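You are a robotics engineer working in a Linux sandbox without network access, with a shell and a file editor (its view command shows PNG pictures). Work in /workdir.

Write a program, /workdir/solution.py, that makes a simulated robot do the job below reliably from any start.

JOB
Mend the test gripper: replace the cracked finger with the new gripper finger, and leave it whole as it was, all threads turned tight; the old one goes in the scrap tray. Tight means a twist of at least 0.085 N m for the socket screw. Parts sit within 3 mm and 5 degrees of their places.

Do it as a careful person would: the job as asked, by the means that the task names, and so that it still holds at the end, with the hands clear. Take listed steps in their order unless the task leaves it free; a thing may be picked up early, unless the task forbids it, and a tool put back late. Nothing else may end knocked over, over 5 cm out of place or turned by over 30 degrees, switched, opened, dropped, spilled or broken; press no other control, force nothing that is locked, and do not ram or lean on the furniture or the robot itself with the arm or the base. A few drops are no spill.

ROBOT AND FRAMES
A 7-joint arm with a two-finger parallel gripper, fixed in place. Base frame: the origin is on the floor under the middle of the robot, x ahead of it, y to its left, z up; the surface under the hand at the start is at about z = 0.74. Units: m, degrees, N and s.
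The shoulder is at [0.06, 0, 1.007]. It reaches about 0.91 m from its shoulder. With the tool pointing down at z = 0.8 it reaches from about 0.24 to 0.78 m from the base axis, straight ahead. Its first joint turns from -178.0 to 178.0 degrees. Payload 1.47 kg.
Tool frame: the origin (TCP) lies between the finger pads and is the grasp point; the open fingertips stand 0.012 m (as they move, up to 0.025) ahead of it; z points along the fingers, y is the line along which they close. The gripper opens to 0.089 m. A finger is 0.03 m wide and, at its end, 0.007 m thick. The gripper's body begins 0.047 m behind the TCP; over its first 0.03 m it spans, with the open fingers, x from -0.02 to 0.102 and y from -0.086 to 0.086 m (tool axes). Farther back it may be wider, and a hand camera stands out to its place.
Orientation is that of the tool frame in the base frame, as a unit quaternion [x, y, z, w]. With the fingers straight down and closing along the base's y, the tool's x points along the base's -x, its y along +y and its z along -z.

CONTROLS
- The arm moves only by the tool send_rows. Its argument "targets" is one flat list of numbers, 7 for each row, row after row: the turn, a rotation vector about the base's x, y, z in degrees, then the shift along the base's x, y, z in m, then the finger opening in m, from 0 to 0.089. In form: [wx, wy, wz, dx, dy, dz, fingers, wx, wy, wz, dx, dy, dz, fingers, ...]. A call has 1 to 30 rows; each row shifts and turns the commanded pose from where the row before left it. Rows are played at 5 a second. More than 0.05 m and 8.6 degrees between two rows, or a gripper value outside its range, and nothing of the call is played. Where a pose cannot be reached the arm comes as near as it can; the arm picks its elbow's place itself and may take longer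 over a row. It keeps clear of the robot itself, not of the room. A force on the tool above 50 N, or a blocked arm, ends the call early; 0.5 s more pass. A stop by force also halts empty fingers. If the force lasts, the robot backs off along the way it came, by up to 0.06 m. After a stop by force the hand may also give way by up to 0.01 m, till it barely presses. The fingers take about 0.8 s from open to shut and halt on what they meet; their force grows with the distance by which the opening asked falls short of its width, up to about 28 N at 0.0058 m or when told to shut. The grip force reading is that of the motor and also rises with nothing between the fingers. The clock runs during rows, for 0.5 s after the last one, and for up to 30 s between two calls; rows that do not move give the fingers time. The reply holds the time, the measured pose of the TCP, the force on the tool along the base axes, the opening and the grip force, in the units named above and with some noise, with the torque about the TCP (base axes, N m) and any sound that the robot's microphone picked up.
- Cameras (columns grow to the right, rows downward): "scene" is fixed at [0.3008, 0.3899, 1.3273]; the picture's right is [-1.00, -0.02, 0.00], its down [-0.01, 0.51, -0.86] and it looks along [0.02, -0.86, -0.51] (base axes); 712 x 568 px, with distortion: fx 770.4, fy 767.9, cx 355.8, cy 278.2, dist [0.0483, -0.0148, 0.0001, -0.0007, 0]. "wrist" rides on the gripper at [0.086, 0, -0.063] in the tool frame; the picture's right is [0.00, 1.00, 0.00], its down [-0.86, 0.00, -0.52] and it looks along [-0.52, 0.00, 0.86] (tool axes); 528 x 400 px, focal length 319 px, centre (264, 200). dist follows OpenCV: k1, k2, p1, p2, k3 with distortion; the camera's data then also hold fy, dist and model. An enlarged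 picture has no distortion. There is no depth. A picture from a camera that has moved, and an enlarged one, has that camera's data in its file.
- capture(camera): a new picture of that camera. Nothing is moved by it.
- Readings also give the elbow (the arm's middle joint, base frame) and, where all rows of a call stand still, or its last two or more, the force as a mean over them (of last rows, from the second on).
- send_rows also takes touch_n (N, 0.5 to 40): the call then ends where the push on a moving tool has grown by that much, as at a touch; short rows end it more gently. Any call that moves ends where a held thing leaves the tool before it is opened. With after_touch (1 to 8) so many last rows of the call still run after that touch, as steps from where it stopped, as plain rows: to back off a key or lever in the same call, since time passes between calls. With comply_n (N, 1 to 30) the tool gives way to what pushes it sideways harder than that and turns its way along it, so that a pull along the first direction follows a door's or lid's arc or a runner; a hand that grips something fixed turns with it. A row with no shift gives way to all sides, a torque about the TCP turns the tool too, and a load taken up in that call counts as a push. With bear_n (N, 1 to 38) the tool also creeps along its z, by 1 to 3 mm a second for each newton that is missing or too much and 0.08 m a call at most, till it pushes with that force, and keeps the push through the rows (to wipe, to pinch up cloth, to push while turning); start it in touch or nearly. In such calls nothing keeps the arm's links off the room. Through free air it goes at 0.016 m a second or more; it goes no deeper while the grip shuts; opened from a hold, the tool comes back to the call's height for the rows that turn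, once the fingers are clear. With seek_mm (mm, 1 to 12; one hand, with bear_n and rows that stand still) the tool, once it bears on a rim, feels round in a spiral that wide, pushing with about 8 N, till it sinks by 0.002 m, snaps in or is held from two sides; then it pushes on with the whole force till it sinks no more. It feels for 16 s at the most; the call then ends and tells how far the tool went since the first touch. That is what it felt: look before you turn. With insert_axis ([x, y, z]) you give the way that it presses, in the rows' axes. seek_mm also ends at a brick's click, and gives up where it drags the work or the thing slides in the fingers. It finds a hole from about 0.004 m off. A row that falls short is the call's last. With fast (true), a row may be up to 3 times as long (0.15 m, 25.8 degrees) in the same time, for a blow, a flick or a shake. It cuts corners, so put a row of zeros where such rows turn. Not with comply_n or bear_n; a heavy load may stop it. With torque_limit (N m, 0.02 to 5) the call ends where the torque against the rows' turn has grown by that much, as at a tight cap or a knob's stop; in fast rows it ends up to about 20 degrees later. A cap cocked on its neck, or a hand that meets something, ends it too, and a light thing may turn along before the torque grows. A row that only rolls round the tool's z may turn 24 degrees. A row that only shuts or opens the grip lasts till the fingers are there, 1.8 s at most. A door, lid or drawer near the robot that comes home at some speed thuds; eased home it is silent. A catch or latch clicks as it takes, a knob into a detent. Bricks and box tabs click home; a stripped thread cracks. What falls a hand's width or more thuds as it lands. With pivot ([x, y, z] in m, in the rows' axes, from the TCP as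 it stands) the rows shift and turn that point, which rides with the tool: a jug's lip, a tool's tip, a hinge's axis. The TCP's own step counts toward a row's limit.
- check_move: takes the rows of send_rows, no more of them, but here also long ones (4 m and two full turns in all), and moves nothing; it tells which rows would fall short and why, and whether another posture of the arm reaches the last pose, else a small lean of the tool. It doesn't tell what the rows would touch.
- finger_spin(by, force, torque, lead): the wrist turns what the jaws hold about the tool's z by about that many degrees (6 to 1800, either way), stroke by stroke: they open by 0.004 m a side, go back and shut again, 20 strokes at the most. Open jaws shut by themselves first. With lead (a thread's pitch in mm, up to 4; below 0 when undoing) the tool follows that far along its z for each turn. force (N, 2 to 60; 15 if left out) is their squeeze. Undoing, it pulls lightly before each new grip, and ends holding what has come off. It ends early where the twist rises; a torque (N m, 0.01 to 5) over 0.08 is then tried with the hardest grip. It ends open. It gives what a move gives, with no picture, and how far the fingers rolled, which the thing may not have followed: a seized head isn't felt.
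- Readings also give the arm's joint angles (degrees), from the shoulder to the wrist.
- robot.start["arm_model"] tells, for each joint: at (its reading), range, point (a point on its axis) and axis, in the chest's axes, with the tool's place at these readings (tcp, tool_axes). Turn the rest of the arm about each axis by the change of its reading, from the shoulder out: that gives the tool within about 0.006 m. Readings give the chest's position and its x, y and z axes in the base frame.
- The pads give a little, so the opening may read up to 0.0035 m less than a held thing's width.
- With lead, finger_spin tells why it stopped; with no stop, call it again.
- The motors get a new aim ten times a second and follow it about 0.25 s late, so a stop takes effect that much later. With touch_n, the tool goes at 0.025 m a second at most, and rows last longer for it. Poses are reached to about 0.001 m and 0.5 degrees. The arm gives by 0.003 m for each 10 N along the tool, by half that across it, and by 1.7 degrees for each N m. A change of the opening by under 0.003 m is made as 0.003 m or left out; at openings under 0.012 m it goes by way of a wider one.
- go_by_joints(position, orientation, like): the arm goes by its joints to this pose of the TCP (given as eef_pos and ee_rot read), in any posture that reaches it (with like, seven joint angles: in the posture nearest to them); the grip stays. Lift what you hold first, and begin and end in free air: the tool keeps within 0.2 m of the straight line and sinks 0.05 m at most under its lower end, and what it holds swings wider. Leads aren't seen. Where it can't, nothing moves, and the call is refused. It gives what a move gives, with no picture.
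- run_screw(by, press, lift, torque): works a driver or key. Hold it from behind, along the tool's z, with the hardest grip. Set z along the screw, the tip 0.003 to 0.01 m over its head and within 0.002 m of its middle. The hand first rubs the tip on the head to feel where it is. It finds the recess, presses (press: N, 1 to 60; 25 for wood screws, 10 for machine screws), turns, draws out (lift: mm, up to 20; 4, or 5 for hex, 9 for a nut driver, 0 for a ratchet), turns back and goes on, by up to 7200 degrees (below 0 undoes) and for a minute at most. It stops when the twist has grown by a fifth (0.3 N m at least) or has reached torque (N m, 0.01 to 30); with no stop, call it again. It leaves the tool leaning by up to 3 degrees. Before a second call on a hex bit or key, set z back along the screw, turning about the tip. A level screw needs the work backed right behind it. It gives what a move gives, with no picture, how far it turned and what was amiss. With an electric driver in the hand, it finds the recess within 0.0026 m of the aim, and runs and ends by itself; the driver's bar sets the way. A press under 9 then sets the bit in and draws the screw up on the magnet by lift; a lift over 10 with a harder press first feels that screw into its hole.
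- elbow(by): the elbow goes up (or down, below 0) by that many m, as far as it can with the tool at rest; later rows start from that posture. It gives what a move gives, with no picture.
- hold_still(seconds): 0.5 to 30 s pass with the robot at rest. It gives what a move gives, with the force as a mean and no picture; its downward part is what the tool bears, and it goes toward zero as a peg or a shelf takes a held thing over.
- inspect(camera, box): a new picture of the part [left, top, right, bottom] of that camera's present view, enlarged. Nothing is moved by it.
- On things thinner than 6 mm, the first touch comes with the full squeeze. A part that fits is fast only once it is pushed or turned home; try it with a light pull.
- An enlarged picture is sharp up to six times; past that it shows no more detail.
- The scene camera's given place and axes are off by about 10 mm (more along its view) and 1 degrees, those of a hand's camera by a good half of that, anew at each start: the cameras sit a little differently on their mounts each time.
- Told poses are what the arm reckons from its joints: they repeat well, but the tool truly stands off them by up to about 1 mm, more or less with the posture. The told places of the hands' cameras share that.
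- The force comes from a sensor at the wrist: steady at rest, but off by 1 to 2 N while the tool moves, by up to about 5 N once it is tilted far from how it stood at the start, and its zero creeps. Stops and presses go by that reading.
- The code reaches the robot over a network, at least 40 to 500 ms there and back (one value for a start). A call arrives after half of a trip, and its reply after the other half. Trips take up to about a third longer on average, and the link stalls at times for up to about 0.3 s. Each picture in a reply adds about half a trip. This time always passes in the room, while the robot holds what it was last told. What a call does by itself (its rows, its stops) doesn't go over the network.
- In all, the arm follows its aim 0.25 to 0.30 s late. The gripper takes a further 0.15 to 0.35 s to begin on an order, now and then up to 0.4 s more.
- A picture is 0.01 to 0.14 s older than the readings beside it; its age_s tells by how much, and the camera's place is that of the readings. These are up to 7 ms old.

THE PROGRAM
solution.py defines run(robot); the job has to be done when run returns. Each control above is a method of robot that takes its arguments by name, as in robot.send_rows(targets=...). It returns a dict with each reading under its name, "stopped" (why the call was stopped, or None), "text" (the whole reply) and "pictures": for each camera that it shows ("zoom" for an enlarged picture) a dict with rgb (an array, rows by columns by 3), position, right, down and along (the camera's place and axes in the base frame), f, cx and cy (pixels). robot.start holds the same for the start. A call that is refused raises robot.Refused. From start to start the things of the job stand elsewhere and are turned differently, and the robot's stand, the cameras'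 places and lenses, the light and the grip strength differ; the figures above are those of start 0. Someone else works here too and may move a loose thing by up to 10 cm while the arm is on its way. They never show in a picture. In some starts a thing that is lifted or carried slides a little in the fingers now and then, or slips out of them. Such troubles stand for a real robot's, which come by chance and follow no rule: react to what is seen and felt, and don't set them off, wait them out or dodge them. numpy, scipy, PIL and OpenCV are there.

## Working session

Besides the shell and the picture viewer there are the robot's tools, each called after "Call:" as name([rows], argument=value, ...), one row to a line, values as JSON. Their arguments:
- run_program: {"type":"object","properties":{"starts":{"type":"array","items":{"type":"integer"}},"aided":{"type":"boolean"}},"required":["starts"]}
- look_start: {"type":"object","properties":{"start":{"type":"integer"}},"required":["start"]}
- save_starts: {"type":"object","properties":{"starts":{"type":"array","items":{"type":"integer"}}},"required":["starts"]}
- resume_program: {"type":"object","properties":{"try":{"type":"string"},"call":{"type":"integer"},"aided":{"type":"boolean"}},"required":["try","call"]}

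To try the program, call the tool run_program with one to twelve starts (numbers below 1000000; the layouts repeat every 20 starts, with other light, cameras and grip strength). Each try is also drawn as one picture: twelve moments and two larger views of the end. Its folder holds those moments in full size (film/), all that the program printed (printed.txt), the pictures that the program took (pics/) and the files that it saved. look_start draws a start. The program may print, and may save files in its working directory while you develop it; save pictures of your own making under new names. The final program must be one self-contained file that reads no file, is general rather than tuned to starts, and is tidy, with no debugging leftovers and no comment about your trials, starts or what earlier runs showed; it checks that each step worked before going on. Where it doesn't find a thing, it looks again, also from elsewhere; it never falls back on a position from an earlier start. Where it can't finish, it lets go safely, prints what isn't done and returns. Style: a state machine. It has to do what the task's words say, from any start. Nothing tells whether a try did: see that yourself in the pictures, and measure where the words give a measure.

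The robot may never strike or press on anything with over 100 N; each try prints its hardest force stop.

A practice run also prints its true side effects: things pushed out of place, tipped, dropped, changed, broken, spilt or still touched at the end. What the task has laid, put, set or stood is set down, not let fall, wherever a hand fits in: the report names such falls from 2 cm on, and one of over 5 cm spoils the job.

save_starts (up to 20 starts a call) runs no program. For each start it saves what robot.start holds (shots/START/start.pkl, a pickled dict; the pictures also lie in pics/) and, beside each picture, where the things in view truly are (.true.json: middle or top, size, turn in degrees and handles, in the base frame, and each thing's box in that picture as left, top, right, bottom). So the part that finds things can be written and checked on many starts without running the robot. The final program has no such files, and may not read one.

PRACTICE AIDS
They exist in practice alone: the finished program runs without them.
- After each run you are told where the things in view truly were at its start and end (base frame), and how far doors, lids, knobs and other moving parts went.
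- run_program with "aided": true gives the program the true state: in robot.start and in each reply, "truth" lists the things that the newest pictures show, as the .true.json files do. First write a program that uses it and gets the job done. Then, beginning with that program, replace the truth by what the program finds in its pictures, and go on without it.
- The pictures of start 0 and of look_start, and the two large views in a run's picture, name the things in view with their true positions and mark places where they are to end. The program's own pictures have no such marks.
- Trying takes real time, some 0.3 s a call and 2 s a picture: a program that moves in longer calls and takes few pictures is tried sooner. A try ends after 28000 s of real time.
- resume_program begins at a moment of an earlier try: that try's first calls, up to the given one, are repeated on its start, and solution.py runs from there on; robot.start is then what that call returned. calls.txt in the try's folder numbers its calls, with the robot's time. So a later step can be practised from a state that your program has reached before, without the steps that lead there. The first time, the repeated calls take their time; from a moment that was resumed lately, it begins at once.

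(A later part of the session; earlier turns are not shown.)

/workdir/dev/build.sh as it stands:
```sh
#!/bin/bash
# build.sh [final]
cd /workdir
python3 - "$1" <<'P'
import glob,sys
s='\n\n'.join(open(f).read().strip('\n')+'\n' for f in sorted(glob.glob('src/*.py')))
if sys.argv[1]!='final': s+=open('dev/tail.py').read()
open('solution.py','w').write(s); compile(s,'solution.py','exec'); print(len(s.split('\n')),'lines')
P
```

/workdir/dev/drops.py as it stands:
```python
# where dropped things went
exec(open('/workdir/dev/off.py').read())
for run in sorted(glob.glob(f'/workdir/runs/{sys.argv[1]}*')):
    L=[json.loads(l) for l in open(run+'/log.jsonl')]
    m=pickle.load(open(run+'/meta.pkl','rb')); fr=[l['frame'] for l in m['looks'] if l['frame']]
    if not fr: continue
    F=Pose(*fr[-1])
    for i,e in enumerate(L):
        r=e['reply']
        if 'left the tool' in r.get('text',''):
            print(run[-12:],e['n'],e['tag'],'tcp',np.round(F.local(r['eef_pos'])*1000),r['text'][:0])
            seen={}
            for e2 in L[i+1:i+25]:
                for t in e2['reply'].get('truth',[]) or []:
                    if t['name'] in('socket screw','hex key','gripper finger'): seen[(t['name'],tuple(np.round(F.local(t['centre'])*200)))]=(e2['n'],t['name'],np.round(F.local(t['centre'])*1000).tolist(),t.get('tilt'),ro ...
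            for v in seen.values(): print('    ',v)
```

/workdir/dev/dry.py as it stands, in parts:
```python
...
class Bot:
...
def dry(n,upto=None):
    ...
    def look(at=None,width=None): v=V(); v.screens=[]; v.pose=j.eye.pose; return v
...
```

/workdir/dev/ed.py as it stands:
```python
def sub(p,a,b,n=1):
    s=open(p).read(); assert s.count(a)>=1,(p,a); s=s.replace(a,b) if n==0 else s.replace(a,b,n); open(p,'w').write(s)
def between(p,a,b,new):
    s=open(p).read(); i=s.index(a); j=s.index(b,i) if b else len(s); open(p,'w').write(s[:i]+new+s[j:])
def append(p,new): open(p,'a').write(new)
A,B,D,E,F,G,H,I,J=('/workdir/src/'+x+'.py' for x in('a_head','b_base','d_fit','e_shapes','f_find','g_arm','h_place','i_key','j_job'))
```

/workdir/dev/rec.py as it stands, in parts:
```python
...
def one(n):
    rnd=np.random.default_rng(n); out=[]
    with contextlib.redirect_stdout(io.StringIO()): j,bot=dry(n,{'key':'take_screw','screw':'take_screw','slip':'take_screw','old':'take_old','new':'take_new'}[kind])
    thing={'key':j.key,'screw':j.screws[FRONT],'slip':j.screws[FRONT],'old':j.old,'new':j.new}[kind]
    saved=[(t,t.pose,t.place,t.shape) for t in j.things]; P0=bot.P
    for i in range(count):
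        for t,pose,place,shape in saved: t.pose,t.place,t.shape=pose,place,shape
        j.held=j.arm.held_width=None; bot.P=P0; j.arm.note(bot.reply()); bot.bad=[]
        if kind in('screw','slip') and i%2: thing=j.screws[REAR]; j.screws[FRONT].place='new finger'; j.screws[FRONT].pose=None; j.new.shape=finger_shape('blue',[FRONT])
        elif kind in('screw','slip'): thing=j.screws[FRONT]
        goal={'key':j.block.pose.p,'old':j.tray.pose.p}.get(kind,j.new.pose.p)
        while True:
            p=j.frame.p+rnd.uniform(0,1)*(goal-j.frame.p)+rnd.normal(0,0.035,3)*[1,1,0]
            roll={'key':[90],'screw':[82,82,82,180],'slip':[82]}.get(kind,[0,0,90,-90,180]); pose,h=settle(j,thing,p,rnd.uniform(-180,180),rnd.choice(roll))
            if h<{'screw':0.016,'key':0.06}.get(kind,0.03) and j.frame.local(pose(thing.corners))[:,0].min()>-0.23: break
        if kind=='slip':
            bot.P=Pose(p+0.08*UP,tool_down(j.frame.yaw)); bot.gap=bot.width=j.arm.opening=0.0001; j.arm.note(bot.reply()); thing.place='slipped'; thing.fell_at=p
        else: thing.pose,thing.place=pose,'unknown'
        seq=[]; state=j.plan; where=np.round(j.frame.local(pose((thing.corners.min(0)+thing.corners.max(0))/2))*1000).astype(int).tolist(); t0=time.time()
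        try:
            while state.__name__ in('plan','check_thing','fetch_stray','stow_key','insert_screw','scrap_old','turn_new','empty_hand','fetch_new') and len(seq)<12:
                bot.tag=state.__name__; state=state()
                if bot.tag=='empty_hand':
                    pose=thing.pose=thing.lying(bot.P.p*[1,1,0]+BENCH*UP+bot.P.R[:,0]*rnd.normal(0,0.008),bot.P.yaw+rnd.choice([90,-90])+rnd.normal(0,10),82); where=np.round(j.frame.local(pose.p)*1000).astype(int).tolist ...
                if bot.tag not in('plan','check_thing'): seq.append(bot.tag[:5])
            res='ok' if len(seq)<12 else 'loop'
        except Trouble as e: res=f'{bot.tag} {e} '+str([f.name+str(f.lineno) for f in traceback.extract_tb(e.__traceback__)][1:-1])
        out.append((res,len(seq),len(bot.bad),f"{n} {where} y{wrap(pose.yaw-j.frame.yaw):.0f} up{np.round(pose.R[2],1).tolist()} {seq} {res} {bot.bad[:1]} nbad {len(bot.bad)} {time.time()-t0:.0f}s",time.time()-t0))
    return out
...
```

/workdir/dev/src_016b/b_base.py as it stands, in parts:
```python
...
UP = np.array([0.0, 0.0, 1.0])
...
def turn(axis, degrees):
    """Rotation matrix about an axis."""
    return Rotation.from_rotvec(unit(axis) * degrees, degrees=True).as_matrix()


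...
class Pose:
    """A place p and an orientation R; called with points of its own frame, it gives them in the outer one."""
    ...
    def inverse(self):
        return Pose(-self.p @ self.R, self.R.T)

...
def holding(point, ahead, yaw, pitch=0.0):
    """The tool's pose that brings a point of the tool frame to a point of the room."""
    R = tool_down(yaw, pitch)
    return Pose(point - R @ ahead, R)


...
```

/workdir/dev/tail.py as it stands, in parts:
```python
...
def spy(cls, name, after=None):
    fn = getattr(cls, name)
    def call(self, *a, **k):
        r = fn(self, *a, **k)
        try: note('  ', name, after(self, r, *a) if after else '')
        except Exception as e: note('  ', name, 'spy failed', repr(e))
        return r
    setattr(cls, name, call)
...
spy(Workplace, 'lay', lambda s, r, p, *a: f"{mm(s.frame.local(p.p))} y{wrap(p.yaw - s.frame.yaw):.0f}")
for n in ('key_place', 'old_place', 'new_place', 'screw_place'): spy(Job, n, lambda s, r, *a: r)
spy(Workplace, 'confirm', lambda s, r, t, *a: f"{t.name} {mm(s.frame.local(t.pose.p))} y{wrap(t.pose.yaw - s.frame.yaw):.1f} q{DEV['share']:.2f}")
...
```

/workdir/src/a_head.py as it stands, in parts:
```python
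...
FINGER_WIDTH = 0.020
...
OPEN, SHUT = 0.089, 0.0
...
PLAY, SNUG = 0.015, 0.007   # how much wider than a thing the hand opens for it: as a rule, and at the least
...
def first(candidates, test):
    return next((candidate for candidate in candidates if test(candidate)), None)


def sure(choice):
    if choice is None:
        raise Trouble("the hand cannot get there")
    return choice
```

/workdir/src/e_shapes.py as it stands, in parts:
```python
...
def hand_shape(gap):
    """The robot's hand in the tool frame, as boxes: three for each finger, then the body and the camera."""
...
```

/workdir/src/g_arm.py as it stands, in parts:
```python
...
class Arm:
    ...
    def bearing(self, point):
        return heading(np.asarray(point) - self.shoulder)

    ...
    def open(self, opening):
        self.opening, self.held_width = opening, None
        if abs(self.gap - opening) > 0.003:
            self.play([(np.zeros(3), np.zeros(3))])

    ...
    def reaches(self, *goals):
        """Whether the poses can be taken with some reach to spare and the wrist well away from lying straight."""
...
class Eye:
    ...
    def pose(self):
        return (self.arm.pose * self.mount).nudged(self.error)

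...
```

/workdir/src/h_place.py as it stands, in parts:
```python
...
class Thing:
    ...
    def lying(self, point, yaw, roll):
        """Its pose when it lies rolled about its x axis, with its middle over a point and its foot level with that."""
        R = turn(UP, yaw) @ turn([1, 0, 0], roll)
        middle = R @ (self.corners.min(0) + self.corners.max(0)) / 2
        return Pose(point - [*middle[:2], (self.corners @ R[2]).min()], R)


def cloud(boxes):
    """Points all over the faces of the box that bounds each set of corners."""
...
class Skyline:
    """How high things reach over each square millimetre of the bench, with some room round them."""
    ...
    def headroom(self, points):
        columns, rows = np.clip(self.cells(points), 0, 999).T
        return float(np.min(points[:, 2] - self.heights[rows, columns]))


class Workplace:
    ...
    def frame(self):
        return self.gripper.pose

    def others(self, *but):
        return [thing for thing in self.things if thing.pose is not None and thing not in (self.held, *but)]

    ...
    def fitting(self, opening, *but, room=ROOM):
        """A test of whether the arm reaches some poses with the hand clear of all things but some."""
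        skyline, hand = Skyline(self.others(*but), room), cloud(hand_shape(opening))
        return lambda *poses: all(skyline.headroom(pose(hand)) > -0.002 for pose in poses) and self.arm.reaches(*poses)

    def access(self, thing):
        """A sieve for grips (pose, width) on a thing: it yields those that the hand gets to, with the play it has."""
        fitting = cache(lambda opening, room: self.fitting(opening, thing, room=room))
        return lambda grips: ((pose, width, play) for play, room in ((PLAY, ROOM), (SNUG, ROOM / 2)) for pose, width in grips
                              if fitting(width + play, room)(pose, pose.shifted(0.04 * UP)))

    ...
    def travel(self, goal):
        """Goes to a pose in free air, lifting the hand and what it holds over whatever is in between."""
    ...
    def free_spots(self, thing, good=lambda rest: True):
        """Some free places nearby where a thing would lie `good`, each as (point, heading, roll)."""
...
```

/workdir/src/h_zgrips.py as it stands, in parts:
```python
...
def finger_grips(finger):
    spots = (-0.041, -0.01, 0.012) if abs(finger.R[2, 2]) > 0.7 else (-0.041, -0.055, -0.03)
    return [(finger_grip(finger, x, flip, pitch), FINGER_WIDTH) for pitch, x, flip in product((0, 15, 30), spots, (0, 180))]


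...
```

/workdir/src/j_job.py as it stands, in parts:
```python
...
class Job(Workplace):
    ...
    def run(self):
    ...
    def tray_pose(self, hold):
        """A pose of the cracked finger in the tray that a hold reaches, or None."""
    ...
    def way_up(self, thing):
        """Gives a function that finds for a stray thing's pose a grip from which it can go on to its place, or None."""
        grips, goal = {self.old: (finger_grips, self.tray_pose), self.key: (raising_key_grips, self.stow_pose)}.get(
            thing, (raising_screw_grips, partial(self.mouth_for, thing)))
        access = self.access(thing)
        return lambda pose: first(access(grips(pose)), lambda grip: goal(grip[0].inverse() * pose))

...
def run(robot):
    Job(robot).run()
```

```bash
cd /workdir; pkill -f rec.py; cat > /tmp/e10.py <<'E'
exec(open('/workdir/dev/ed.py').read())
between(H,"        stances = [holding(point, (0.01, 0, 0.13)","        return self.look(point, width)",'''        angles = ((60, 0), (40, 0), (70, 20), (40, 20), (20, 0), (20, 30), (10, 45), (-10, 0))
        stances = (holding(point, (0.01, 0, distance), self.arm.bearing(point) + side * yaw, pitch)
                   for distance in (0.13, 0.19) for yaw, pitch in angles)
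        self.travel(sure(first(stances, self.fitting(OPEN))))
''')
E
python3 /tmp/e10.py; export OMP_NUM_THREADS=1; cat > dev/t22.py <<'E'
src=open('/workdir/dev/dry.py').read().rsplit('for n in',1)[0]; exec(src)
import cProfile,pstats
j,bot=dry(0,'take_old'); o=j.old; o.pose=o.lying(j.frame(-0.035,0.135,0),j.frame.yaw+170,90); o.place='astray'
w=j.way_up(o); t0=time.time(); print(w(o.pose) is not None,time.time()-t0)
for roll in (0,90,-90,180):
    t0=time.time(); P=o.lying(j.frame(-0.1,-0.12,0),j.frame.yaw,roll); print(roll,w(P) is not None,time.time()-t0)
cProfile.run('sp=j.free_spots(o,w)','/tmp/p'); pstats.Stats('/tmp/p').sort_stats('cumtime').print_stats(12); print(len(sp))
E
timeout 300 python3 dev/t22.py | cut -c1-130
```

```text
False 0.016387939453125
0 True 0.014693737030029297
90 True 0.011648893356323242
-90 True 0.011745452880859375
180 True 0.012344598770141602
Sat Dec 26 22:27:27 2026    /tmp/p

         1987698 function calls (1987298 primitive calls) in 2.208 seconds

   Ordered by: cumulative time
   List reduced from 179 to 12 due to restriction <12>

   ncalls  tottime  percall  cumtime  percall filename:lineno(function)
        1    0.000    0.000    2.209    2.209 {built-in method builtins.exec}
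        1    0.001    0.001    2.209    2.209 <string>:1(<module>)
        1    0.000    0.000    2.208    2.208 <string>:225(free_spots)
      101    0.004    0.000    2.202    0.022 <string>:237(<genexpr>)
     4322    0.061    0.000    1.989    0.000 <string>:227(free)
      102    0.001    0.000    1.692    0.017 <string>:433(<lambda>)
  202/102    0.001    0.000    1.612    0.016 <string>:53(first)
  202/102    0.000    0.000    1.612    0.016 {built-in method builtins.next}
  402/202    0.001    0.000    1.612    0.008 <string>:54(<genexpr>)
      100    0.002    0.000    1.096    0.011 <string>:299(tray_pose)
      366    0.001    0.000    0.964    0.003 <string>:107(<lambda>)
      200    0.003    0.000    0.864    0.004 <string>:160(reaches)


100
```

```bash
cd /workdir; export OMP_NUM_THREADS=1; sed -i 's|^        out.append((res,len(seq)|        if __import__("os").environ.get("V"): print(n,where,np.round(pose.R[2],1),seq,res,f"{time.time()-t0:.0f}s",flush=True)\n&|' dev/rec.py; V=1 timeout 200 python3 dev/rec.py old 3 0 1 2 3 4 5 6 7 | cut -c1-200; pkill -f rec.py
```

```text
0 [26, 133, 22] [ 0.1  0.  -1. ] ['fetch', 'fetch', 'scrap'] ok 2s
1 [-20, 107, 16] [0. 0. 1.] [] fetch_stray the hand cannot get at the cracked finger ['fetch_stray460'] 2s
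0 [-49, -64, 25] [-0.2  0.   1. ] ['fetch', 'scrap'] ok 0s
0 [-44, 128, 10] [ 0.  0. -1.] ['fetch', 'scrap'] ok 0s
1 [-67, 139, 10] [0. 0. 1.] ['fetch', 'scrap'] ok 0s
2 [-4, 174, 28] [0.2 1.  0. ] [] fetch_stray the hand cannot get at the cracked finger ['fetch_stray460'] 87s
2 [1, 113, 18] [0. 1. 0.] ['fetch', 'scrap'] ok 0s
2 [-43, 180, 32] [0.3 0.  1. ] ['fetch', 'scrap'] ok 0s
3 [-25, -46, 23] [ 0.2  0.  -1. ] ['fetch', 'scrap'] ok 0s
3 [-54, -4, 25] [ 0.2  0.  -1. ] [] fetch_stray the hand cannot get at the cracked finger ['fetch_stray460'] 1s
3 [-8, 124, 29] [0.2 0.  1. ] ['fetch', 'scrap'] ok 0s
4 [24, 125, 15] [0.1 0.  1. ] ['fetch', 'scrap'] ok 0s
4 [-12, 119, 17] [-0.1 -1.   0. ] ['fetch', 'scrap'] ok 0s
4 [-24, 130, 29] [0.2 0.  1. ] ['fetch', 'scrap'] ok 0s
5 [-7, 124, 16] [0. 0. 1.] ['fetch', 'scrap'] ok 0s
1 [-26, 182, 31] [-0.3  1.   0. ] [] fetch_stray the hand cannot get at the cracked finger ['fetch_stray460'] 133s
6 [-52, 111, 16] [ 0.  0. -1.] [] fetch_stray the hand cannot get at the cracked finger ['fetch_stray460'] 1s
5 [-25, 204, 28] [0.2 1.  0. ] [] fetch_stray the hand cannot get at the cracked finger ['fetch_stray460'] 96s
```

```bash
cd /workdir; export OMP_NUM_THREADS=1; cat > dev/t22.py <<'E'
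src=open('/workdir/dev/dry.py').read().rsplit('for n in',1)[0]; exec(src)
j,bot=dry(2,'take_old'); o=j.old
R=turn(UP,j.frame.yaw-11)@turn([0,1,0],-12)@turn([1,0,0],90); o.pose=Pose(j.frame(-0.004,0.174,0.028)-R@[-0.037,0,0.01],R); o.place='astray'
G=list(j.access(o)(finger_grips(o.pose))); print(len(G))
for g in G[:6]:
    hold=g[0].inverse()*o.pose; fits=j.fitting(FINGER_WIDTH+PLAY,j.tray); sk=Skyline(j.others(j.tray)); hand=cloud(hand_shape(0.035))
    P=o.lying(j.tray.pose(0,0,0.003),j.frame.yaw,90)*hold.inverse()
    print(np.round(hold.p*1000),j.tray_pose(hold) is not None,sk.headroom(P(hand)),j.arm.reaches(P))
E
timeout 300 python3 dev/t22.py | cut -c1-130
```

```text
0
```

```bash
cd /workdir; export OMP_NUM_THREADS=1; python3 - <<'E'
s=open('/workdir/dev/tail.py').read()
s=s.replace("for n in ('key_place'","spy(Arm, 'raise_elbow', lambda s, r: '') if False else None\nfor n in ('key_place'") if False else s
open('/workdir/dev/tail.py','w').write(s)
E
./dev/build.sh; python3 -m pyflakes solution.py 2>&1 | head; python3 dev/dry.py 0 1 4 5 9| cut -c1-200
```

```text
2070 lines
python3.13: No module named pyflakes
0 t762 <-0,12> <-0,12> finish [] 0 []
1 t755 <10,-7> <10,-7> finish [] 0 []
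4 t739 <15,0> <15,0> finish [] 0 []
5 t788 turn_new <[-0.05 -0.25],-30> <0,4> <0,4> finish [] 0 []
9 t746 <10,0> <10,0> finish [] 0 []
```

Call:
run_program(starts=[1,2,4,5,6,9,15,17,19,26], aided=true)

```text
start 1: the program ran to its end; ended at 751 s after 432 calls; force stops 0; side effects: none; picture: runs/017_start1/film.png
truly, at the start (base frame, m): gripper finger middle [0.332, 0.534, 0.75], turned -96.0 degrees; socket screw middle [0.214, 0.639, 0.773], turned 0.0 degrees; socket screw middle [0.214, 0.613, 0.773], turned 0.0 degrees; cracked finger middle [0.212, 0.589, 0.778], turned 0.0 degrees; scrap top [0.01, 0.605, 0.744], turned 0.0 degrees; hex key middle [0.36, 0.664, 0.797], turned -7.0 degrees; scrap tray middle [0.01, 0.605, 0.754], turned 0.0 degrees
truly, at the end (base frame, m): gripper finger middle [0.212, 0.589, 0.778], turned 0.0 degrees; socket screw middle [0.214, 0.639, 0.773], turned -123.0 degrees; socket screw middle [0.214, 0.613, 0.773], turned 177.0 degrees; cracked finger middle [0.009, 0.607, 0.754], turned 0.0 degrees; scrap top [0.01, 0.605, 0.744], turned 0.0 degrees; hex key middle [0.357, 0.663, 0.797], turned -8.0 degrees; tool block middle [0.334, 0.668, 0.756], turned -8.0 degrees; scrap tray middle [0.01, 0.605, 0.754], turned 0.0 degrees; leaflet middle [0.268, 0.922, 0.873], turned 12.0 degrees
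done
t 751.3 calls 432

start 2: the program ran to its end; ended at 850 s after 455 calls; force stops 0; side effects: none; picture: runs/017_start2/film.png
truly, at the start (base frame, m): gripper finger middle [0.43, 0.16, 0.75], turned 113.0 degrees; socket screw middle [0.426, 0.336, 0.773], turned -45.0 degrees; socket screw middle [0.408, 0.317, 0.773], turned -45.0 degrees; cracked finger middle [0.389, 0.302, 0.778], turned -45.0 degrees; scrap top [0.258, 0.456, 0.744], turned -45.0 degrees; hex key middle [0.572, 0.228, 0.797], turned -14.0 degrees; tool block middle [0.548, 0.235, 0.756], turned -14.0 degrees; scrap tray middle [0.258, 0.456, 0.754], turned -45.0 degrees
truly, at the end (base frame, m): gripper finger middle [0.39, 0.302, 0.778], turned -44.0 degrees; socket screw middle [0.426, 0.336, 0.773], turned -158.0 degrees; socket screw middle [0.408, 0.317, 0.773], turned -115.0 degrees; cracked finger middle [0.259, 0.458, 0.754], turned -45.0 degrees; scrap top [0.258, 0.456, 0.744], turned -45.0 degrees; hex key middle [0.573, 0.228, 0.797], turned 165.0 degrees; tool block middle [0.548, 0.235, 0.756], turned -14.0 degrees; scrap tray middle [0.258, 0.456, 0.754], turned -45.0 degrees; leaflet middle [0.618, 0.587, 0.873], turned -44.0 degrees
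done
t 849.5 calls 455

start 4: the program ran to its end; ended at 1167 s after 601 calls; force stops 0; side effects: none; picture: runs/017_start4/film.png
truly, at the start (base frame, m): gripper finger middle [0.171, -0.567, 0.75], turned 162.0 degrees; socket screw middle [0.336, -0.497, 0.773], turned -135.0 degrees; socket screw middle [0.317, -0.479, 0.773], turned -135.0 degrees; cracked finger middle [0.302, -0.46, 0.778], turned -135.0 degrees; scrap top [0.456, -0.329, 0.744], turned -135.0 degrees; plug-in relay middle [0.548, -0.187, 0.758], turned -135.0 degrees; motor driver middle [0.513, -0.11, 0.753], turned -135.0 degrees; scrap tray middle [0.456, -0.329, 0.754], turned -135.0 degrees; plug-in relay middle [0.596, -0.236, 0.758], turned -135.0 degrees; motor driver middle [0.562, -0.06, 0.755], turned -135.0 degrees; processor card middle [0.651, -0.3, 0.776], turned -135.0 degrees; card stand middle [0.653, -0.302, 0.748], turned -135.0 degrees; motor driver middle [0.612, -0.011, 0.753], turned -135.0 degrees; motor driver middle [0.661, 0.039, 0.755], turned -135.0 degrees
truly, at the end (base frame, m): gripper finger middle [0.303, -0.46, 0.778], turned -135.0 degrees; socket screw middle [0.336, -0.497, 0.773], turned 146.0 degrees; socket screw middle [0.317, -0.479, 0.773], turned -157.0 degrees; cracked finger middle [0.457, -0.328, 0.754], turned -135.0 degrees; scrap top [0.456, -0.329, 0.744], turned -135.0 degrees; hex key middle [0.318, -0.703, 0.797], turned 44.0 degrees; scrap tray middle [0.456, -0.329, 0.754], turned -135.0 degrees; tool block middle [0.338, -0.686, 0.756], turned -135.0 degrees; plug-in relay middle [0.548, -0.187, 0.758], turned -135.0 degrees
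undo: the key did not go into the rear screw
tighten: it slipped out of the fingers
fetch_stray: the fingers met something on their way to the hex key
fetch_stray: the fingers met something on their way to the hex key
fetch_stray: the fingers met something on their way to the hex key
fetch_stray: the fingers met something on their way to the hex key
fetch_stray: it slipped out of the fingers
done
t 1166.5 calls 601

start 5: the program ran to its end; ended at 747 s after 447 calls; force stops 0; side effects: none; picture: runs/017_start5/film.png
truly, at the start (base frame, m): gripper finger middle [0.475, 0.235, 0.75], turned -126.0 degrees; socket screw middle [0.426, 0.407, 0.773], turned -45.0 degrees; socket screw middle [0.408, 0.388, 0.773], turned -45.0 degrees; cracked finger middle [0.389, 0.373, 0.778], turned -45.0 degrees; scrap top [0.258, 0.527, 0.744], turned -45.0 degrees; hex key middle [0.536, 0.279, 0.797], turned -41.0 degrees; tool block middle [0.517, 0.297, 0.756], turned -41.0 degrees; leaflet middle [0.646, 0.539, 0.873], turned -43.0 degrees
truly, at the end (base frame, m): gripper finger middle [0.39, 0.373, 0.778], turned -45.0 degrees; socket screw middle [0.426, 0.407, 0.773], turned -158.0 degrees; socket screw middle [0.408, 0.388, 0.773], turned 120.0 degrees; cracked finger middle [0.258, 0.526, 0.754], turned -46.0 degrees; scrap top [0.258, 0.527, 0.744], turned -45.0 degrees; hex key middle [0.538, 0.281, 0.797], turned -42.0 degrees; tool block middle [0.517, 0.297, 0.756], turned -42.0 degrees; scrap tray middle [0.258, 0.527, 0.754], turned -45.0 degrees; leaflet middle [0.646, 0.539, 0.873], turned -43.0 degrees
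turn_new: the new finger was not where it had been
done
t 746.5 calls 447

start 6: the program ran to its end; ended at 804 s after 456 calls; force stops 0; side effects: none; picture: runs/017_start6/film.png
truly, at the start (base frame, m): gripper finger middle [0.474, 0.246, 0.75], turned -57.0 degrees; socket screw middle [0.462, 0.442, 0.773], turned -45.0 degrees; socket screw middle [0.443, 0.424, 0.773], turned -45.0 degrees; cracked finger middle [0.425, 0.408, 0.778], turned -45.0 degrees; scrap top [0.293, 0.562, 0.744], turned -45.0 degrees; motor driver middle [0.074, 0.619, 0.753], turned -45.0 degrees; motor driver middle [0.025, 0.668, 0.755], turned -45.0 degrees; plug-in relay middle [0.152, 0.654, 0.758], turned -45.0 degrees; motor driver middle [-0.025, 0.718, 0.753], turned -45.0 degrees; plug-in relay middle [0.2, 0.702, 0.758], turned -45.0 degrees; motor driver middle [-0.074, 0.767, 0.755], turned -45.0 degrees; scrap tray middle [0.293, 0.562, 0.754], turned -45.0 degrees; processor card middle [0.265, 0.757, 0.776], turned -45.0 degrees
truly, at the end (base frame, m): gripper finger middle [0.424, 0.408, 0.778], turned -45.0 degrees; socket screw middle [0.462, 0.442, 0.773], turned -141.0 degrees; socket screw middle [0.443, 0.424, 0.773], turned 151.0 degrees; cracked finger middle [0.292, 0.565, 0.754], turned -45.0 degrees; scrap top [0.293, 0.562, 0.744], turned -45.0 degrees; hex key middle [0.577, 0.339, 0.797], turned -49.0 degrees; tool block middle [0.56, 0.358, 0.756], turned -48.0 degrees; scrap tray middle [0.293, 0.562, 0.754], turned -45.0 degrees; leaflet middle [0.616, 0.619, 0.873], turned -46.0 degrees; plug-in relay middle [0.152, 0.654, 0.758], turned -45.0 degrees
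done
t 804.1 calls 456

start 9: the program ran to its end; ended at 824 s after 438 calls; force stops 0; side effects: none; picture: runs/017_start9/film.png
truly, at the start (base frame, m): gripper finger middle [0.575, 0.046, 0.75], turned -171.0 degrees; socket screw middle [0.568, 0.265, 0.773], turned -45.0 degrees; socket screw middle [0.549, 0.247, 0.773], turned -45.0 degrees; cracked finger middle [0.531, 0.232, 0.778], turned -45.0 degrees; scrap top [0.4, 0.385, 0.744], turned -45.0 degrees; motor driver middle [0.18, 0.442, 0.753], turned -45.0 degrees; plug-in relay middle [0.258, 0.477, 0.758], turned -45.0 degrees; motor driver middle [0.131, 0.491, 0.755], turned -45.0 degrees; plug-in relay middle [0.306, 0.525, 0.758], turned -45.0 degrees; scrap tray middle [0.4, 0.385, 0.754], turned -45.0 degrees; processor card middle [0.371, 0.58, 0.776], turned -45.0 degrees; card stand middle [0.373, 0.582, 0.748], turned -45.0 degrees
truly, at the end (base frame, m): gripper finger middle [0.531, 0.231, 0.778], turned -44.0 degrees; socket screw middle [0.568, 0.265, 0.773], turned -178.0 degrees; socket screw middle [0.549, 0.247, 0.773], turned -56.0 degrees; cracked finger middle [0.399, 0.386, 0.754], turned -45.0 degrees; scrap top [0.4, 0.385, 0.744], turned -45.0 degrees; hex key middle [0.728, 0.179, 0.797], turned 145.0 degrees; tool block middle [0.706, 0.194, 0.756], turned -35.0 degrees; scrap tray middle [0.4, 0.385, 0.754], turned -45.0 degrees; leaflet middle [0.788, 0.391, 0.873], turned -59.0 degrees
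done
t 823.7 calls 438

start 15: the program ran to its end; ended at 780 s after 437 calls; force stops 0; side effects: none; picture: runs/017_start15/film.png
truly, at the start (base frame, m): gripper finger middle [0.548, 0.119, 0.75], turned -86.0 degrees; socket screw middle [0.568, 0.336, 0.773], turned -45.0 degrees; socket screw middle [0.549, 0.317, 0.773], turned -45.0 degrees; cracked finger middle [0.531, 0.302, 0.778], turned -45.0 degrees; scrap top [0.4, 0.456, 0.744], turned -45.0 degrees; scrap tray middle [0.4, 0.456, 0.754], turned -45.0 degrees; plug-in relay middle [0.258, 0.548, 0.758], turned -45.0 degrees; hex key middle [0.664, 0.152, 0.797], turned -48.0 degrees; plug-in relay middle [0.306, 0.596, 0.758], turned -45.0 degrees; tool block middle [0.648, 0.173, 0.756], turned -48.0 degrees
truly, at the end (base frame, m): gripper finger middle [0.531, 0.302, 0.778], turned -44.0 degrees; socket screw middle [0.568, 0.336, 0.773], turned -175.0 degrees; socket screw middle [0.549, 0.317, 0.773], turned 133.0 degrees; cracked finger middle [0.399, 0.458, 0.754], turned -45.0 degrees; scrap top [0.4, 0.456, 0.744], turned -45.0 degrees; hex key middle [0.665, 0.153, 0.797], turned -49.0 degrees; tool block middle [0.648, 0.172, 0.756], turned -49.0 degrees; scrap tray middle [0.4, 0.456, 0.754], turned -45.0 degrees
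done
t 780.1 calls 437

start 17: the program ran to its end; ended at 776 s after 460 calls; force stops 0; side effects: none; picture: runs/017_start17/film.png
truly, at the start (base frame, m): gripper finger middle [0.38, -0.199, 0.75], turned -119.0 degrees; socket screw middle [0.539, -0.014, 0.773], turned -90.0 degrees; socket screw middle [0.513, -0.014, 0.773], turned -90.0 degrees; cracked finger middle [0.489, -0.011, 0.778], turned -90.0 degrees; scrap top [0.505, 0.19, 0.744], turned -90.0 degrees; hex key middle [0.624, -0.189, 0.797], turned -91.0 degrees; scrap tray middle [0.505, 0.19, 0.754], turned -90.0 degrees; tool block middle [0.626, -0.163, 0.756], turned -91.0 degrees
truly, at the end (base frame, m): gripper finger middle [0.489, -0.011, 0.778], turned -90.0 degrees; socket screw middle [0.539, -0.014, 0.773], turned 132.0 degrees; socket screw middle [0.513, -0.014, 0.773], turned 91.0 degrees; cracked finger middle [0.507, 0.19, 0.754], turned -92.0 degrees; scrap top [0.505, 0.19, 0.744], turned -90.0 degrees; hex key middle [0.626, -0.19, 0.797], turned 88.0 degrees; scrap tray middle [0.505, 0.19, 0.754], turned -90.0 degrees; tool block middle [0.625, -0.163, 0.756], turned -92.0 degrees; leaflet middle [0.829, -0.002, 0.873], turned -85.0 degrees; plug-in relay middle [0.47, 0.355, 0.758], turned -90.0 degrees
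tighten: the key did not go into the rear screw
done
t 776.4 calls 460

start 19: the program ran to its end; ended at 741 s after 445 calls; force stops 0; side effects: none; picture: runs/017_start19/film.png
truly, at the start (base frame, m): gripper finger middle [0.559, 0.039, 0.75], turned 123.0 degrees; socket screw middle [0.568, 0.194, 0.773], turned -45.0 degrees; socket screw middle [0.549, 0.176, 0.773], turned -45.0 degrees; cracked finger middle [0.531, 0.161, 0.778], turned -45.0 degrees; scrap top [0.4, 0.315, 0.744], turned -45.0 degrees; plug-in relay middle [0.258, 0.407, 0.758], turned -45.0 degrees; motor driver middle [0.18, 0.371, 0.753], turned -45.0 degrees; motor driver middle [0.131, 0.421, 0.755], turned -45.0 degrees; plug-in relay middle [0.306, 0.455, 0.758], turned -45.0 degrees; processor card middle [0.371, 0.509, 0.776], turned -45.0 degrees; scrap tray middle [0.4, 0.315, 0.754], turned -45.0 degrees; card stand middle [0.373, 0.511, 0.748], turned -45.0 degrees
truly, at the end (base frame, m): gripper finger middle [0.531, 0.161, 0.778], turned -45.0 degrees; socket screw middle [0.568, 0.194, 0.773], turned -176.0 degrees; socket screw middle [0.549, 0.176, 0.773], turned -52.0 degrees; cracked finger middle [0.399, 0.316, 0.754], turned -45.0 degrees; scrap top [0.4, 0.315, 0.744], turned -45.0 degrees; hex key middle [0.753, 0.178, 0.797], turned 152.0 degrees; scrap tray middle [0.4, 0.315, 0.754], turned -45.0 degrees; tool block middle [0.732, 0.19, 0.756], turned -28.0 degrees; leaflet middle [0.774, 0.426, 0.873], turned -41.0 degrees
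done
t 741.0 calls 445

start 26: the program ran to its end; ended at 803 s after 459 calls; force stops 0; side effects: none; picture: runs/017_start26/film.png
truly, at the start (base frame, m): gripper finger middle [0.474, 0.246, 0.75], turned -57.0 degrees; socket screw middle [0.462, 0.442, 0.773], turned -45.0 degrees; socket screw middle [0.443, 0.424, 0.773], turned -45.0 degrees; cracked finger middle [0.425, 0.408, 0.778], turned -45.0 degrees; scrap top [0.293, 0.562, 0.744], turned -45.0 degrees; hex key middle [0.577, 0.338, 0.797], turned -48.0 degrees
truly, at the end (base frame, m): gripper finger middle [0.425, 0.408, 0.778], turned -45.0 degrees; socket screw middle [0.462, 0.442, 0.773], turned 158.0 degrees; socket screw middle [0.443, 0.424, 0.773], turned 147.0 degrees; cracked finger middle [0.295, 0.564, 0.754], turned -45.0 degrees; scrap top [0.293, 0.562, 0.744], turned -45.0 degrees; hex key middle [0.577, 0.338, 0.797], turned -48.0 degrees; tool block middle [0.561, 0.358, 0.756], turned -48.0 degrees; scrap tray middle [0.293, 0.562, 0.754], turned -45.0 degrees; leaflet middle [0.616, 0.619, 0.873], turned -46.0 degrees; plug-in relay middle [0.152, 0.654, 0.758], turned -45.0 degrees
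undo: the key did not go into the rear screw
done
t 803.0 calls 459
```

```bash
cd /workdir; cp solution.py dev/sol_017.py; python3 dev/slides.py 017 | cut -c1-400; python3 dev/drops.py 017 | head -20; grep -h heard runs/017*/notes.txt | cut -d']' -f2 | sort | uniq -c; grep -n -B1 -A45 "Dropped" runs/017_start4/notes.txt | cut -c1-170 | head -75
```

```text
017_start1 
017_start15 key[165 +6..12s [-1  7] t0]
017_start17 key[44 +4..6s [0 2] t0] key[61 +0..3s [ 0 -1] t0] key[305 +0..2s [0 7] t3] key[367 +5..7s [-1  5] t1] key[436 +7..10s [0 3] t0]
017_start19 key[145 +6..10s [-1  3] t3]
017_start2 key[435 +8..11s [0 4] t1]
017_start26 ger[42 +2..6s [-1  0] t1] key[77 +0..3s [ 3 -1] t1] key[109 +0..2s [-2  0] t1] key[117 +4..6s [0 4] t0] rew[217 +2..6s [0 0] t0] ger[297 +1..6s [1 0] t1] key[371 +0..4s [2 1] t1] key[405 +2..5s [1 0] t1]
017_start4 key[101 +6..8s [0 7] t1] key[314 +0..1s [ 6 10] t12] key[315 +1..4s [1 6] t18] DROP[328 tighten +20s] DROP[399 fetch_stray +292s] key[496 +0..4s [1 0] t1] key[552 +10..11s [-2  7] t3]
017_start5 
017_start6 
017_start9 key[298 +0..2s [0 4] t5]
s/017_start4 328 tighten tcp [-13.   1. 132.] 
     (352, 'gripper finger', [-37.0, 4.0, 38.0], 0, -90)
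     (352, 'socket screw', [12.0, 1.0, 38.0], 0, 33)
     (352, 'socket screw', [-14.0, 0.0, 38.0], 0, 94)
     (352, 'hex key', [-43.0, -60.0, 10.0], 82, -104)
s/017_start4 399 fetch_stray tcp [-118. -110.   50.] 
     (423, 'gripper finger', [-37.0, 4.0, 38.0], 0, -90)
     (423, 'socket screw', [12.0, 1.0, 38.0], 0, 33)
     (423, 'socket screw', [-14.0, 0.0, 38.0], 0, 94)
     (420, 'hex key', [-66.0, -85.0, 8.0], 90, -169)
     (421, 'hex key', [-66.0, -85.0, 23.0], 90, 54)
     (422, 'hex key', [61.0, -134.0, 68.0], 27, 34)
     (423, 'hex key', [146.0, -165.0, 93.0], 1, 119)
      1     heard: thud
115-[328 t545]    heard: thud
116:[328 t545] !! Dropped it slipped out of the fingers q0.00 s0.96
117-[328 t545] CHECK_THING
118-[334 t554]    spot the hex key [-1.1, -50.6, 22.0] y107 n99
119-[340 t568]    locate the hex key mid [-42.2, -60.7, 10.1] true [-42.6, -60.1, 10.0] tilt 82 up [0.28, 0.95, 0.14] y106.2 q0.95
120-[340 t568]    key_place astray
121-[340 t568] FETCH_STRAY
122-[345 t608] !! Trouble the fingers met something on their way to the hex key q0.95 s0.65
123-[345 t608] CHECK_THING
124-[351 t617]    locate the hex key mid [-42.1, -60.8, 10.0] true [-42.6, -60.1, 10.0] tilt 82 up [-0.26, -0.96, 0.13] y-73.8 q0.98
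125-[351 t617]    key_place astray
126-[351 t617] FETCH_STRAY
127-[359 t659] !! Trouble the fingers met something on their way to the hex key q0.98 s0.65
128-[359 t659] CHECK_THING
129-[365 t670]    locate the hex key mid [-42.1, -60.5, 9.5] true [-42.6, -60.1, 10.0] tilt 82 up [-0.22, -0.97, 0.14] y-74.0 q0.98
130-[365 t670]    key_place astray
131-[365 t670] FETCH_STRAY
132-[370 t708] !! Trouble the fingers met something on their way to the hex key q0.98 s0.65
133-[370 t708] CHECK_THING
134-[376 t717]    locate the hex key mid [-42.1, -60.8, 10.1] true [-42.6, -60.1, 10.0] tilt 82 up [-0.27, -0.96, 0.13] y-73.9 q0.97
135-[376 t717]    key_place astray
136-[376 t717] FETCH_STRAY
137-[384 t760] !! Trouble the fingers met something on their way to the hex key q0.97 s0.65
138-[384 t760] CHECK_THING
139-[390 t770]    locate the hex key mid [-42.3, -60.8, 9.8] true [-42.6, -60.1, 10.0] tilt 82 up [-0.26, -0.96, 0.13] y-73.9 q0.98
140-[390 t770]    key_place astray
141-[390 t770] FETCH_STRAY
142-[397 t814]    take the hex key hold [9.7, 0.0, 23.3] [-56.8, -0.0] pitch 0 true centre [-40.7, 0.7, 16.6]
143:[399 t818] !! Dropped it slipped out of the fingers q0.98 s0.65
144-[399 t818] CHECK_THING
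145-[405 t830]    spot the hex key [-24.5, -81.2, 6.0] y97 n89
146-[410 t843]    locate the hex key mid [-65.4, -86.2, 7.7] true [-65.9, -86.3, 8.0] tilt 90 up [0.0, 1.0, 0.01] y96.7 q0.99
147-[410 t843]    key_place astray
148-[410 t843] FETCH_STRAY
149-[420 t863]    take the hex key hold [27.9, -0.0, 58.5] [-40.2, 0.0] pitch 45 true centre [-7.4, 1.0, 22.2]
150-[421 t865] STOW_KEY
151-[428 t881]    probe -9.4
152-[431 t886] CHECK_THING
153-[437 t896]    locate the hex key mid [149.6, -165.3, 55.1] true [147.8, -163.7, 57.0] tilt 2 up [0.0, -0.0, 1.0] y-150.8 q1.00
154-[437 t896]    key_place astray
155-[437 t896] FETCH_STRAY
156-[442 t907]    take the hex key hold [-31.4, 0.0, 87.0] [19.5, -0.0] pitch 20 true centre [-14.1, -1.8, 37.0]
157-[443 t908] TIGHTEN
158-[446 t911]    fit_held [-31.5, -0.2, 83.7] was [-31.4, 0.0, 87.0] lean [20.3, 0.0] q0.98 true centre [-14.4, -0.4, 36.6]
159-[448 t916]    gauge_key [-31.8, -0.2, 84.1]
160-[450 t918]    aim [-12.7, 0.2, 48.6] q0.83
161-[457 t927]    swing -75 stiff False tip [0.9, -0.3, -3.7] F[-1.9, -0.8, 4.2]
162-[458 t928]    swing -40 stiff False tip [0.5, -0.8, -4.1] F[-2.9, -0.6, 5.2]
163-[462 t934]    see_standing_key lean [-0.6, 0.4] s0.19 q0.85 true tilt 0
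164-[465 t941]    stroke stiff False turned 294 tip [-1.3, 0.3, -0.2] F[-1.5, 0.4, 2.3] T0.01
165-[469 t948]    see_standing_key lean [-0.3, 0.3] s0.19 q0.96 true tilt 0
166-[473 t956]    stroke stiff False turned 658 tip [-0.9, -0.4, 0.1] F[-1.8, 0.7, 2.3] T0.02
167-[477 t963]    see_standing_key lean [-0.3, 0.7] s0.19 q0.88 true tilt 0
168-[481 t971]    stroke stiff False turned 1022 tip [-0.3, -0.2, -0.2] F[-2.4, 0.9, 4.5] T0.01
169-[485 t978]    see_standing_key lean [-0.7, 0.3] s0.19 q0.89 true tilt 0
170-[489 t987]    stroke stiff False turned 1388 tip [-0.8, -0.5, -0.1] F[-2.0, 0.1, 2.5] T0.01
171-[493 t992]    see_standing_key lean [-0.4, 0.2] s0.19 q0.95 true tilt 0
172-[496 t999]    stroke stiff True turned 1539 tip [-0.9, -0.2, -0.1] F[-1.0, -0.3, 0.3] T0.02
173-[501 t1003]    do_up T0.01
174-[502 t1005] TIGHTEN
175-[504 t1007]    aim [12.5, -0.1, 48.6] q0.89
176-[511 t1014]    swing 75 stiff True tip [-0.1, -0.7, -3.5] F[-0.7, 0.0, 0.8]
177-[515 t1019]    see_standing_key lean [0.1, -0.1] s0.19 q0.99 true tilt 0
178-[519 t1027]    stroke stiff False turned 248 tip [-0.3, -0.9, -0.0] F[-0.5, -1.6, 2.7] T0.01
179-[523 t1033]    see_standing_key lean [0.3, 0.3] s0.19 q0.90 true tilt 0
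180-[526 t1042]    stroke stiff False turned 609 tip [-0.3, -0.3, -0.4] F[-0.6, 1.0, 2.5] T0.02
181-[530 t1049]    see_standing_key lean [0.1, 0.1] s0.19 q0.92 true tilt 0
182-[533 t1056]    stroke stiff False turned 971 tip [-0.4, 0.2, -0.2] F[-0.6, 0.2, 2.4] T0.03
183-[537 t1063]    see_standing_key lean [0.6, -0.0] s0.19 q0.89 true tilt 0
184-[540 t1070]    stroke stiff False turned 1334 tip [0.0, -0.2, -0.5] F[-1.6, -0.2, 2.5] T0.02
185-[544 t1077]    see_standing_key lean [0.2, 0.3] s0.19 q0.92 true tilt 0
186-[547 t1087]    stroke stiff True turned 1659 tip [-0.3, -0.2, -0.4] F[-1.1, 0.0, 1.0] T0.02
187-[551 t1090]    do_up T0.01
188-[552 t1092] STOW_KEY
```

```bash
cd /workdir; for s in 4 17 26; do grep -B12 -A8 "did not go into" runs/017_start$s/notes.txt | cut -c1-150; echo; done
```

```text
[70 t112]    stroke stiff False turned 566 tip [-0.5, -0.5, 0.1] F[-0.3, 1.3, 3.9] T0.0
[74 t119]    see_standing_key lean [-0.5, 0.5] s0.96 q0.94 true tilt 0
[78 t127]    stroke stiff False turned 930 tip [-0.3, -0.4, 0.1] F[-0.6, 0.6, 3.0] T-0.01
[82 t134]    see_standing_key lean [-0.4, 0.6] s0.96 q0.94 true tilt 0
[85 t142]    stroke stiff False turned 1292 tip [-0.2, -0.7, -0.0] F[-1.3, 0.5, 3.5] T0.0
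[89 t148]    see_standing_key lean [-0.3, 0.7] s0.96 q0.84 true tilt 0
[92 t156]    stroke stiff False turned 1655 tip [-0.4, -0.3, -0.0] F[-0.7, 1.3, 3.7] T0.0
[96 t163]    see_standing_key lean [-0.2, 0.6] s0.96 q0.94 true tilt 0
[99 t171]    stroke stiff False turned 2016 tip [-0.3, -0.2, -0.5] F[-0.5, 0.9, 3.1] T0.02
[100 t172] UNDO
[102 t174]    aim [13.0, 0.3, 44.0] q0.91
[105 t179]    swing -75 stiff True tip [0.3, -0.6, 2.8] F[0.1, -0.1, 1.0]
[106 t180] !! Trouble the key did not go into the rear screw q0.91 s0.96
[106 t180] UNDO
[109 t182]    fit_held [1.4, -0.2, 98.8] was [0.3, 0.0, 92.9] lean [-0.3, -0.1] q0.97 true centre [1.0, -0.4, 48.9]
[111 t186]    gauge_key [0.9, -0.2, 99.6]
[113 t188]    aim [13.0, 0.1, 44.0] q1.00
[120 t196]    swing -75 stiff True tip [1.2, -0.3, -3.8] F[0.0, -0.1, 0.3]
[124 t202]    see_standing_key lean [0.1, 0.8] s0.96 q0.88 true tilt 1
[127 t209]    stroke stiff False turned 334 tip [-0.4, -0.4, -0.1] F[-0.8, 1.2, 4.2] T0.0
[131 t216]    see_standing_key lean [-0.1, 0.5] s0.96 q0.89 true tilt 0

[338 t573]    see_standing_key lean [-0.0, 0.5] s0.97 q0.96 true tilt 0
[341 t580]    stroke stiff False turned 977 tip [0.1, -0.0, 0.0] F[-0.4, 0.8, 2.5] T0.01
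[345 t587]    see_standing_key lean [-0.1, 0.5] s0.97 q0.96 true tilt 0
[348 t596]    stroke stiff False turned 1340 tip [-0.3, 0.1, 0.1] F[-0.2, 0.2, 2.3] T0.0
[352 t601]    see_standing_key lean [-0.5, 0.1] s0.97 q0.94 true tilt 0
[355 t608]    stroke stiff False turned 1523 tip [-0.6, 0.1, 0.1] F[-1.2, -0.9, 3.4] T0.0
[359 t613]    see_standing_key lean [-0.4, 0.2] s0.97 q0.95 true tilt 0
[362 t618]    stroke stiff True turned 1562 tip [-0.2, -0.1, 0.0] F[0.2, 0.3, 0.1] T0.0
[366 t622]    do_up T0.0
[367 t624] TIGHTEN
[369 t625]    aim [13.0, -0.2, 48.6] q0.82
[373 t631]    swing -75 stiff False tip [-0.2, 0.2, 4.6] F[0.0, -0.5, 2.6]
[374 t632] !! Trouble the key did not go into the rear screw q0.82 s0.97
[374 t632] TIGHTEN
[377 t634]    fit_held [-1.7, 0.0, 97.1] was [-0.3, 0.0, 92.4] lean [0.4, 0.0] q0.95 true centre [-0.3, -0.2, 46.5]
[379 t640]    gauge_key [-1.8, 0.0, 97.2]
[381 t641]    aim [12.7, -0.3, 48.6] q0.83
[387 t649]    swing 75 stiff False tip [0.7, 0.0, -3.7] F[-1.4, 1.4, 4.3]
[388 t651]    swing 40 stiff False tip [0.6, -0.2, -3.6] F[-0.7, 0.4, 3.4]
[392 t656]    see_standing_key lean [0.4, 0.2] s0.97 q0.88 true tilt 0
[395 t664]    stroke stiff False turned 360 tip [-0.1, 0.7, -0.1] F[-0.3, 0.3, 2.6] T0.01

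[89 t148]    see_standing_key lean [-0.7, -1.1] s0.89 q0.89 true tilt 0
[93 t156]    stroke stiff False turned 955 tip [-0.3, -0.3, -0.5] F[-2.3, -1.1, 4.6] T0.01
[97 t163]    see_standing_key lean [-0.8, -1.2] s0.89 q0.94 true tilt 0
[101 t172]    stroke stiff False turned 1320 tip [-0.3, -0.3, -0.4] F[-2.3, -2.5, 4.8] T-0.01
[105 t179]    see_standing_key lean [-0.7, -1.1] s0.89 q0.94 true tilt 0
[109 t186]    stroke stiff False turned 1505 tip [-1.1, -1.3, -0.3] F[-2.9, -2.7, 2.7] T-0.02
[113 t192]    see_standing_key lean [-0.5, -0.7] s0.89 q0.91 true tilt 1
[116 t199]    stroke stiff False turned 1867 tip [-0.6, 0.0, -1.0] F[-1.8, -0.5, 3.1] T0.01
[117 t201] UNDO
[119 t203]    aim [11.7, 1.1, 44.0] q0.92
[122 t208]    swing -75 stiff False tip [0.2, -1.6, 0.9] F[1.4, -0.5, 1.1]
[129 t217]    swing -75 stiff False tip [2.1, -0.5, 4.5] F[0.2, 0.5, 2.8]
[130 t218] !! Trouble the key did not go into the rear screw q0.92 s0.89
[130 t218] UNDO
[133 t220]    fit_held [0.3, -0.1, 97.8] was [-0.4, 0.0, 92.6] lean [0.4, -0.1] q0.94 true centre [-0.8, -0.9, 46.2]
[135 t225]    gauge_key [0.5, -0.1, 97.4]
[137 t226]    aim [12.9, 0.0, 44.0] q0.94
[142 t233]    swing -75 stiff True tip [0.1, -0.8, -3.6] F[-0.1, 0.2, 0.4]
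[145 t236]    see_standing_key lean [0.5, 0.3] s0.89 q0.96 true tilt 1
[148 t242]    stroke stiff False turned 243 tip [-1.1, -0.2, -0.6] F[-2.5, -3.6, 2.8] T0.0
[152 t249]    see_standing_key lean [-0.8, -1.2] s0.89 q0.85 true tilt 0
```

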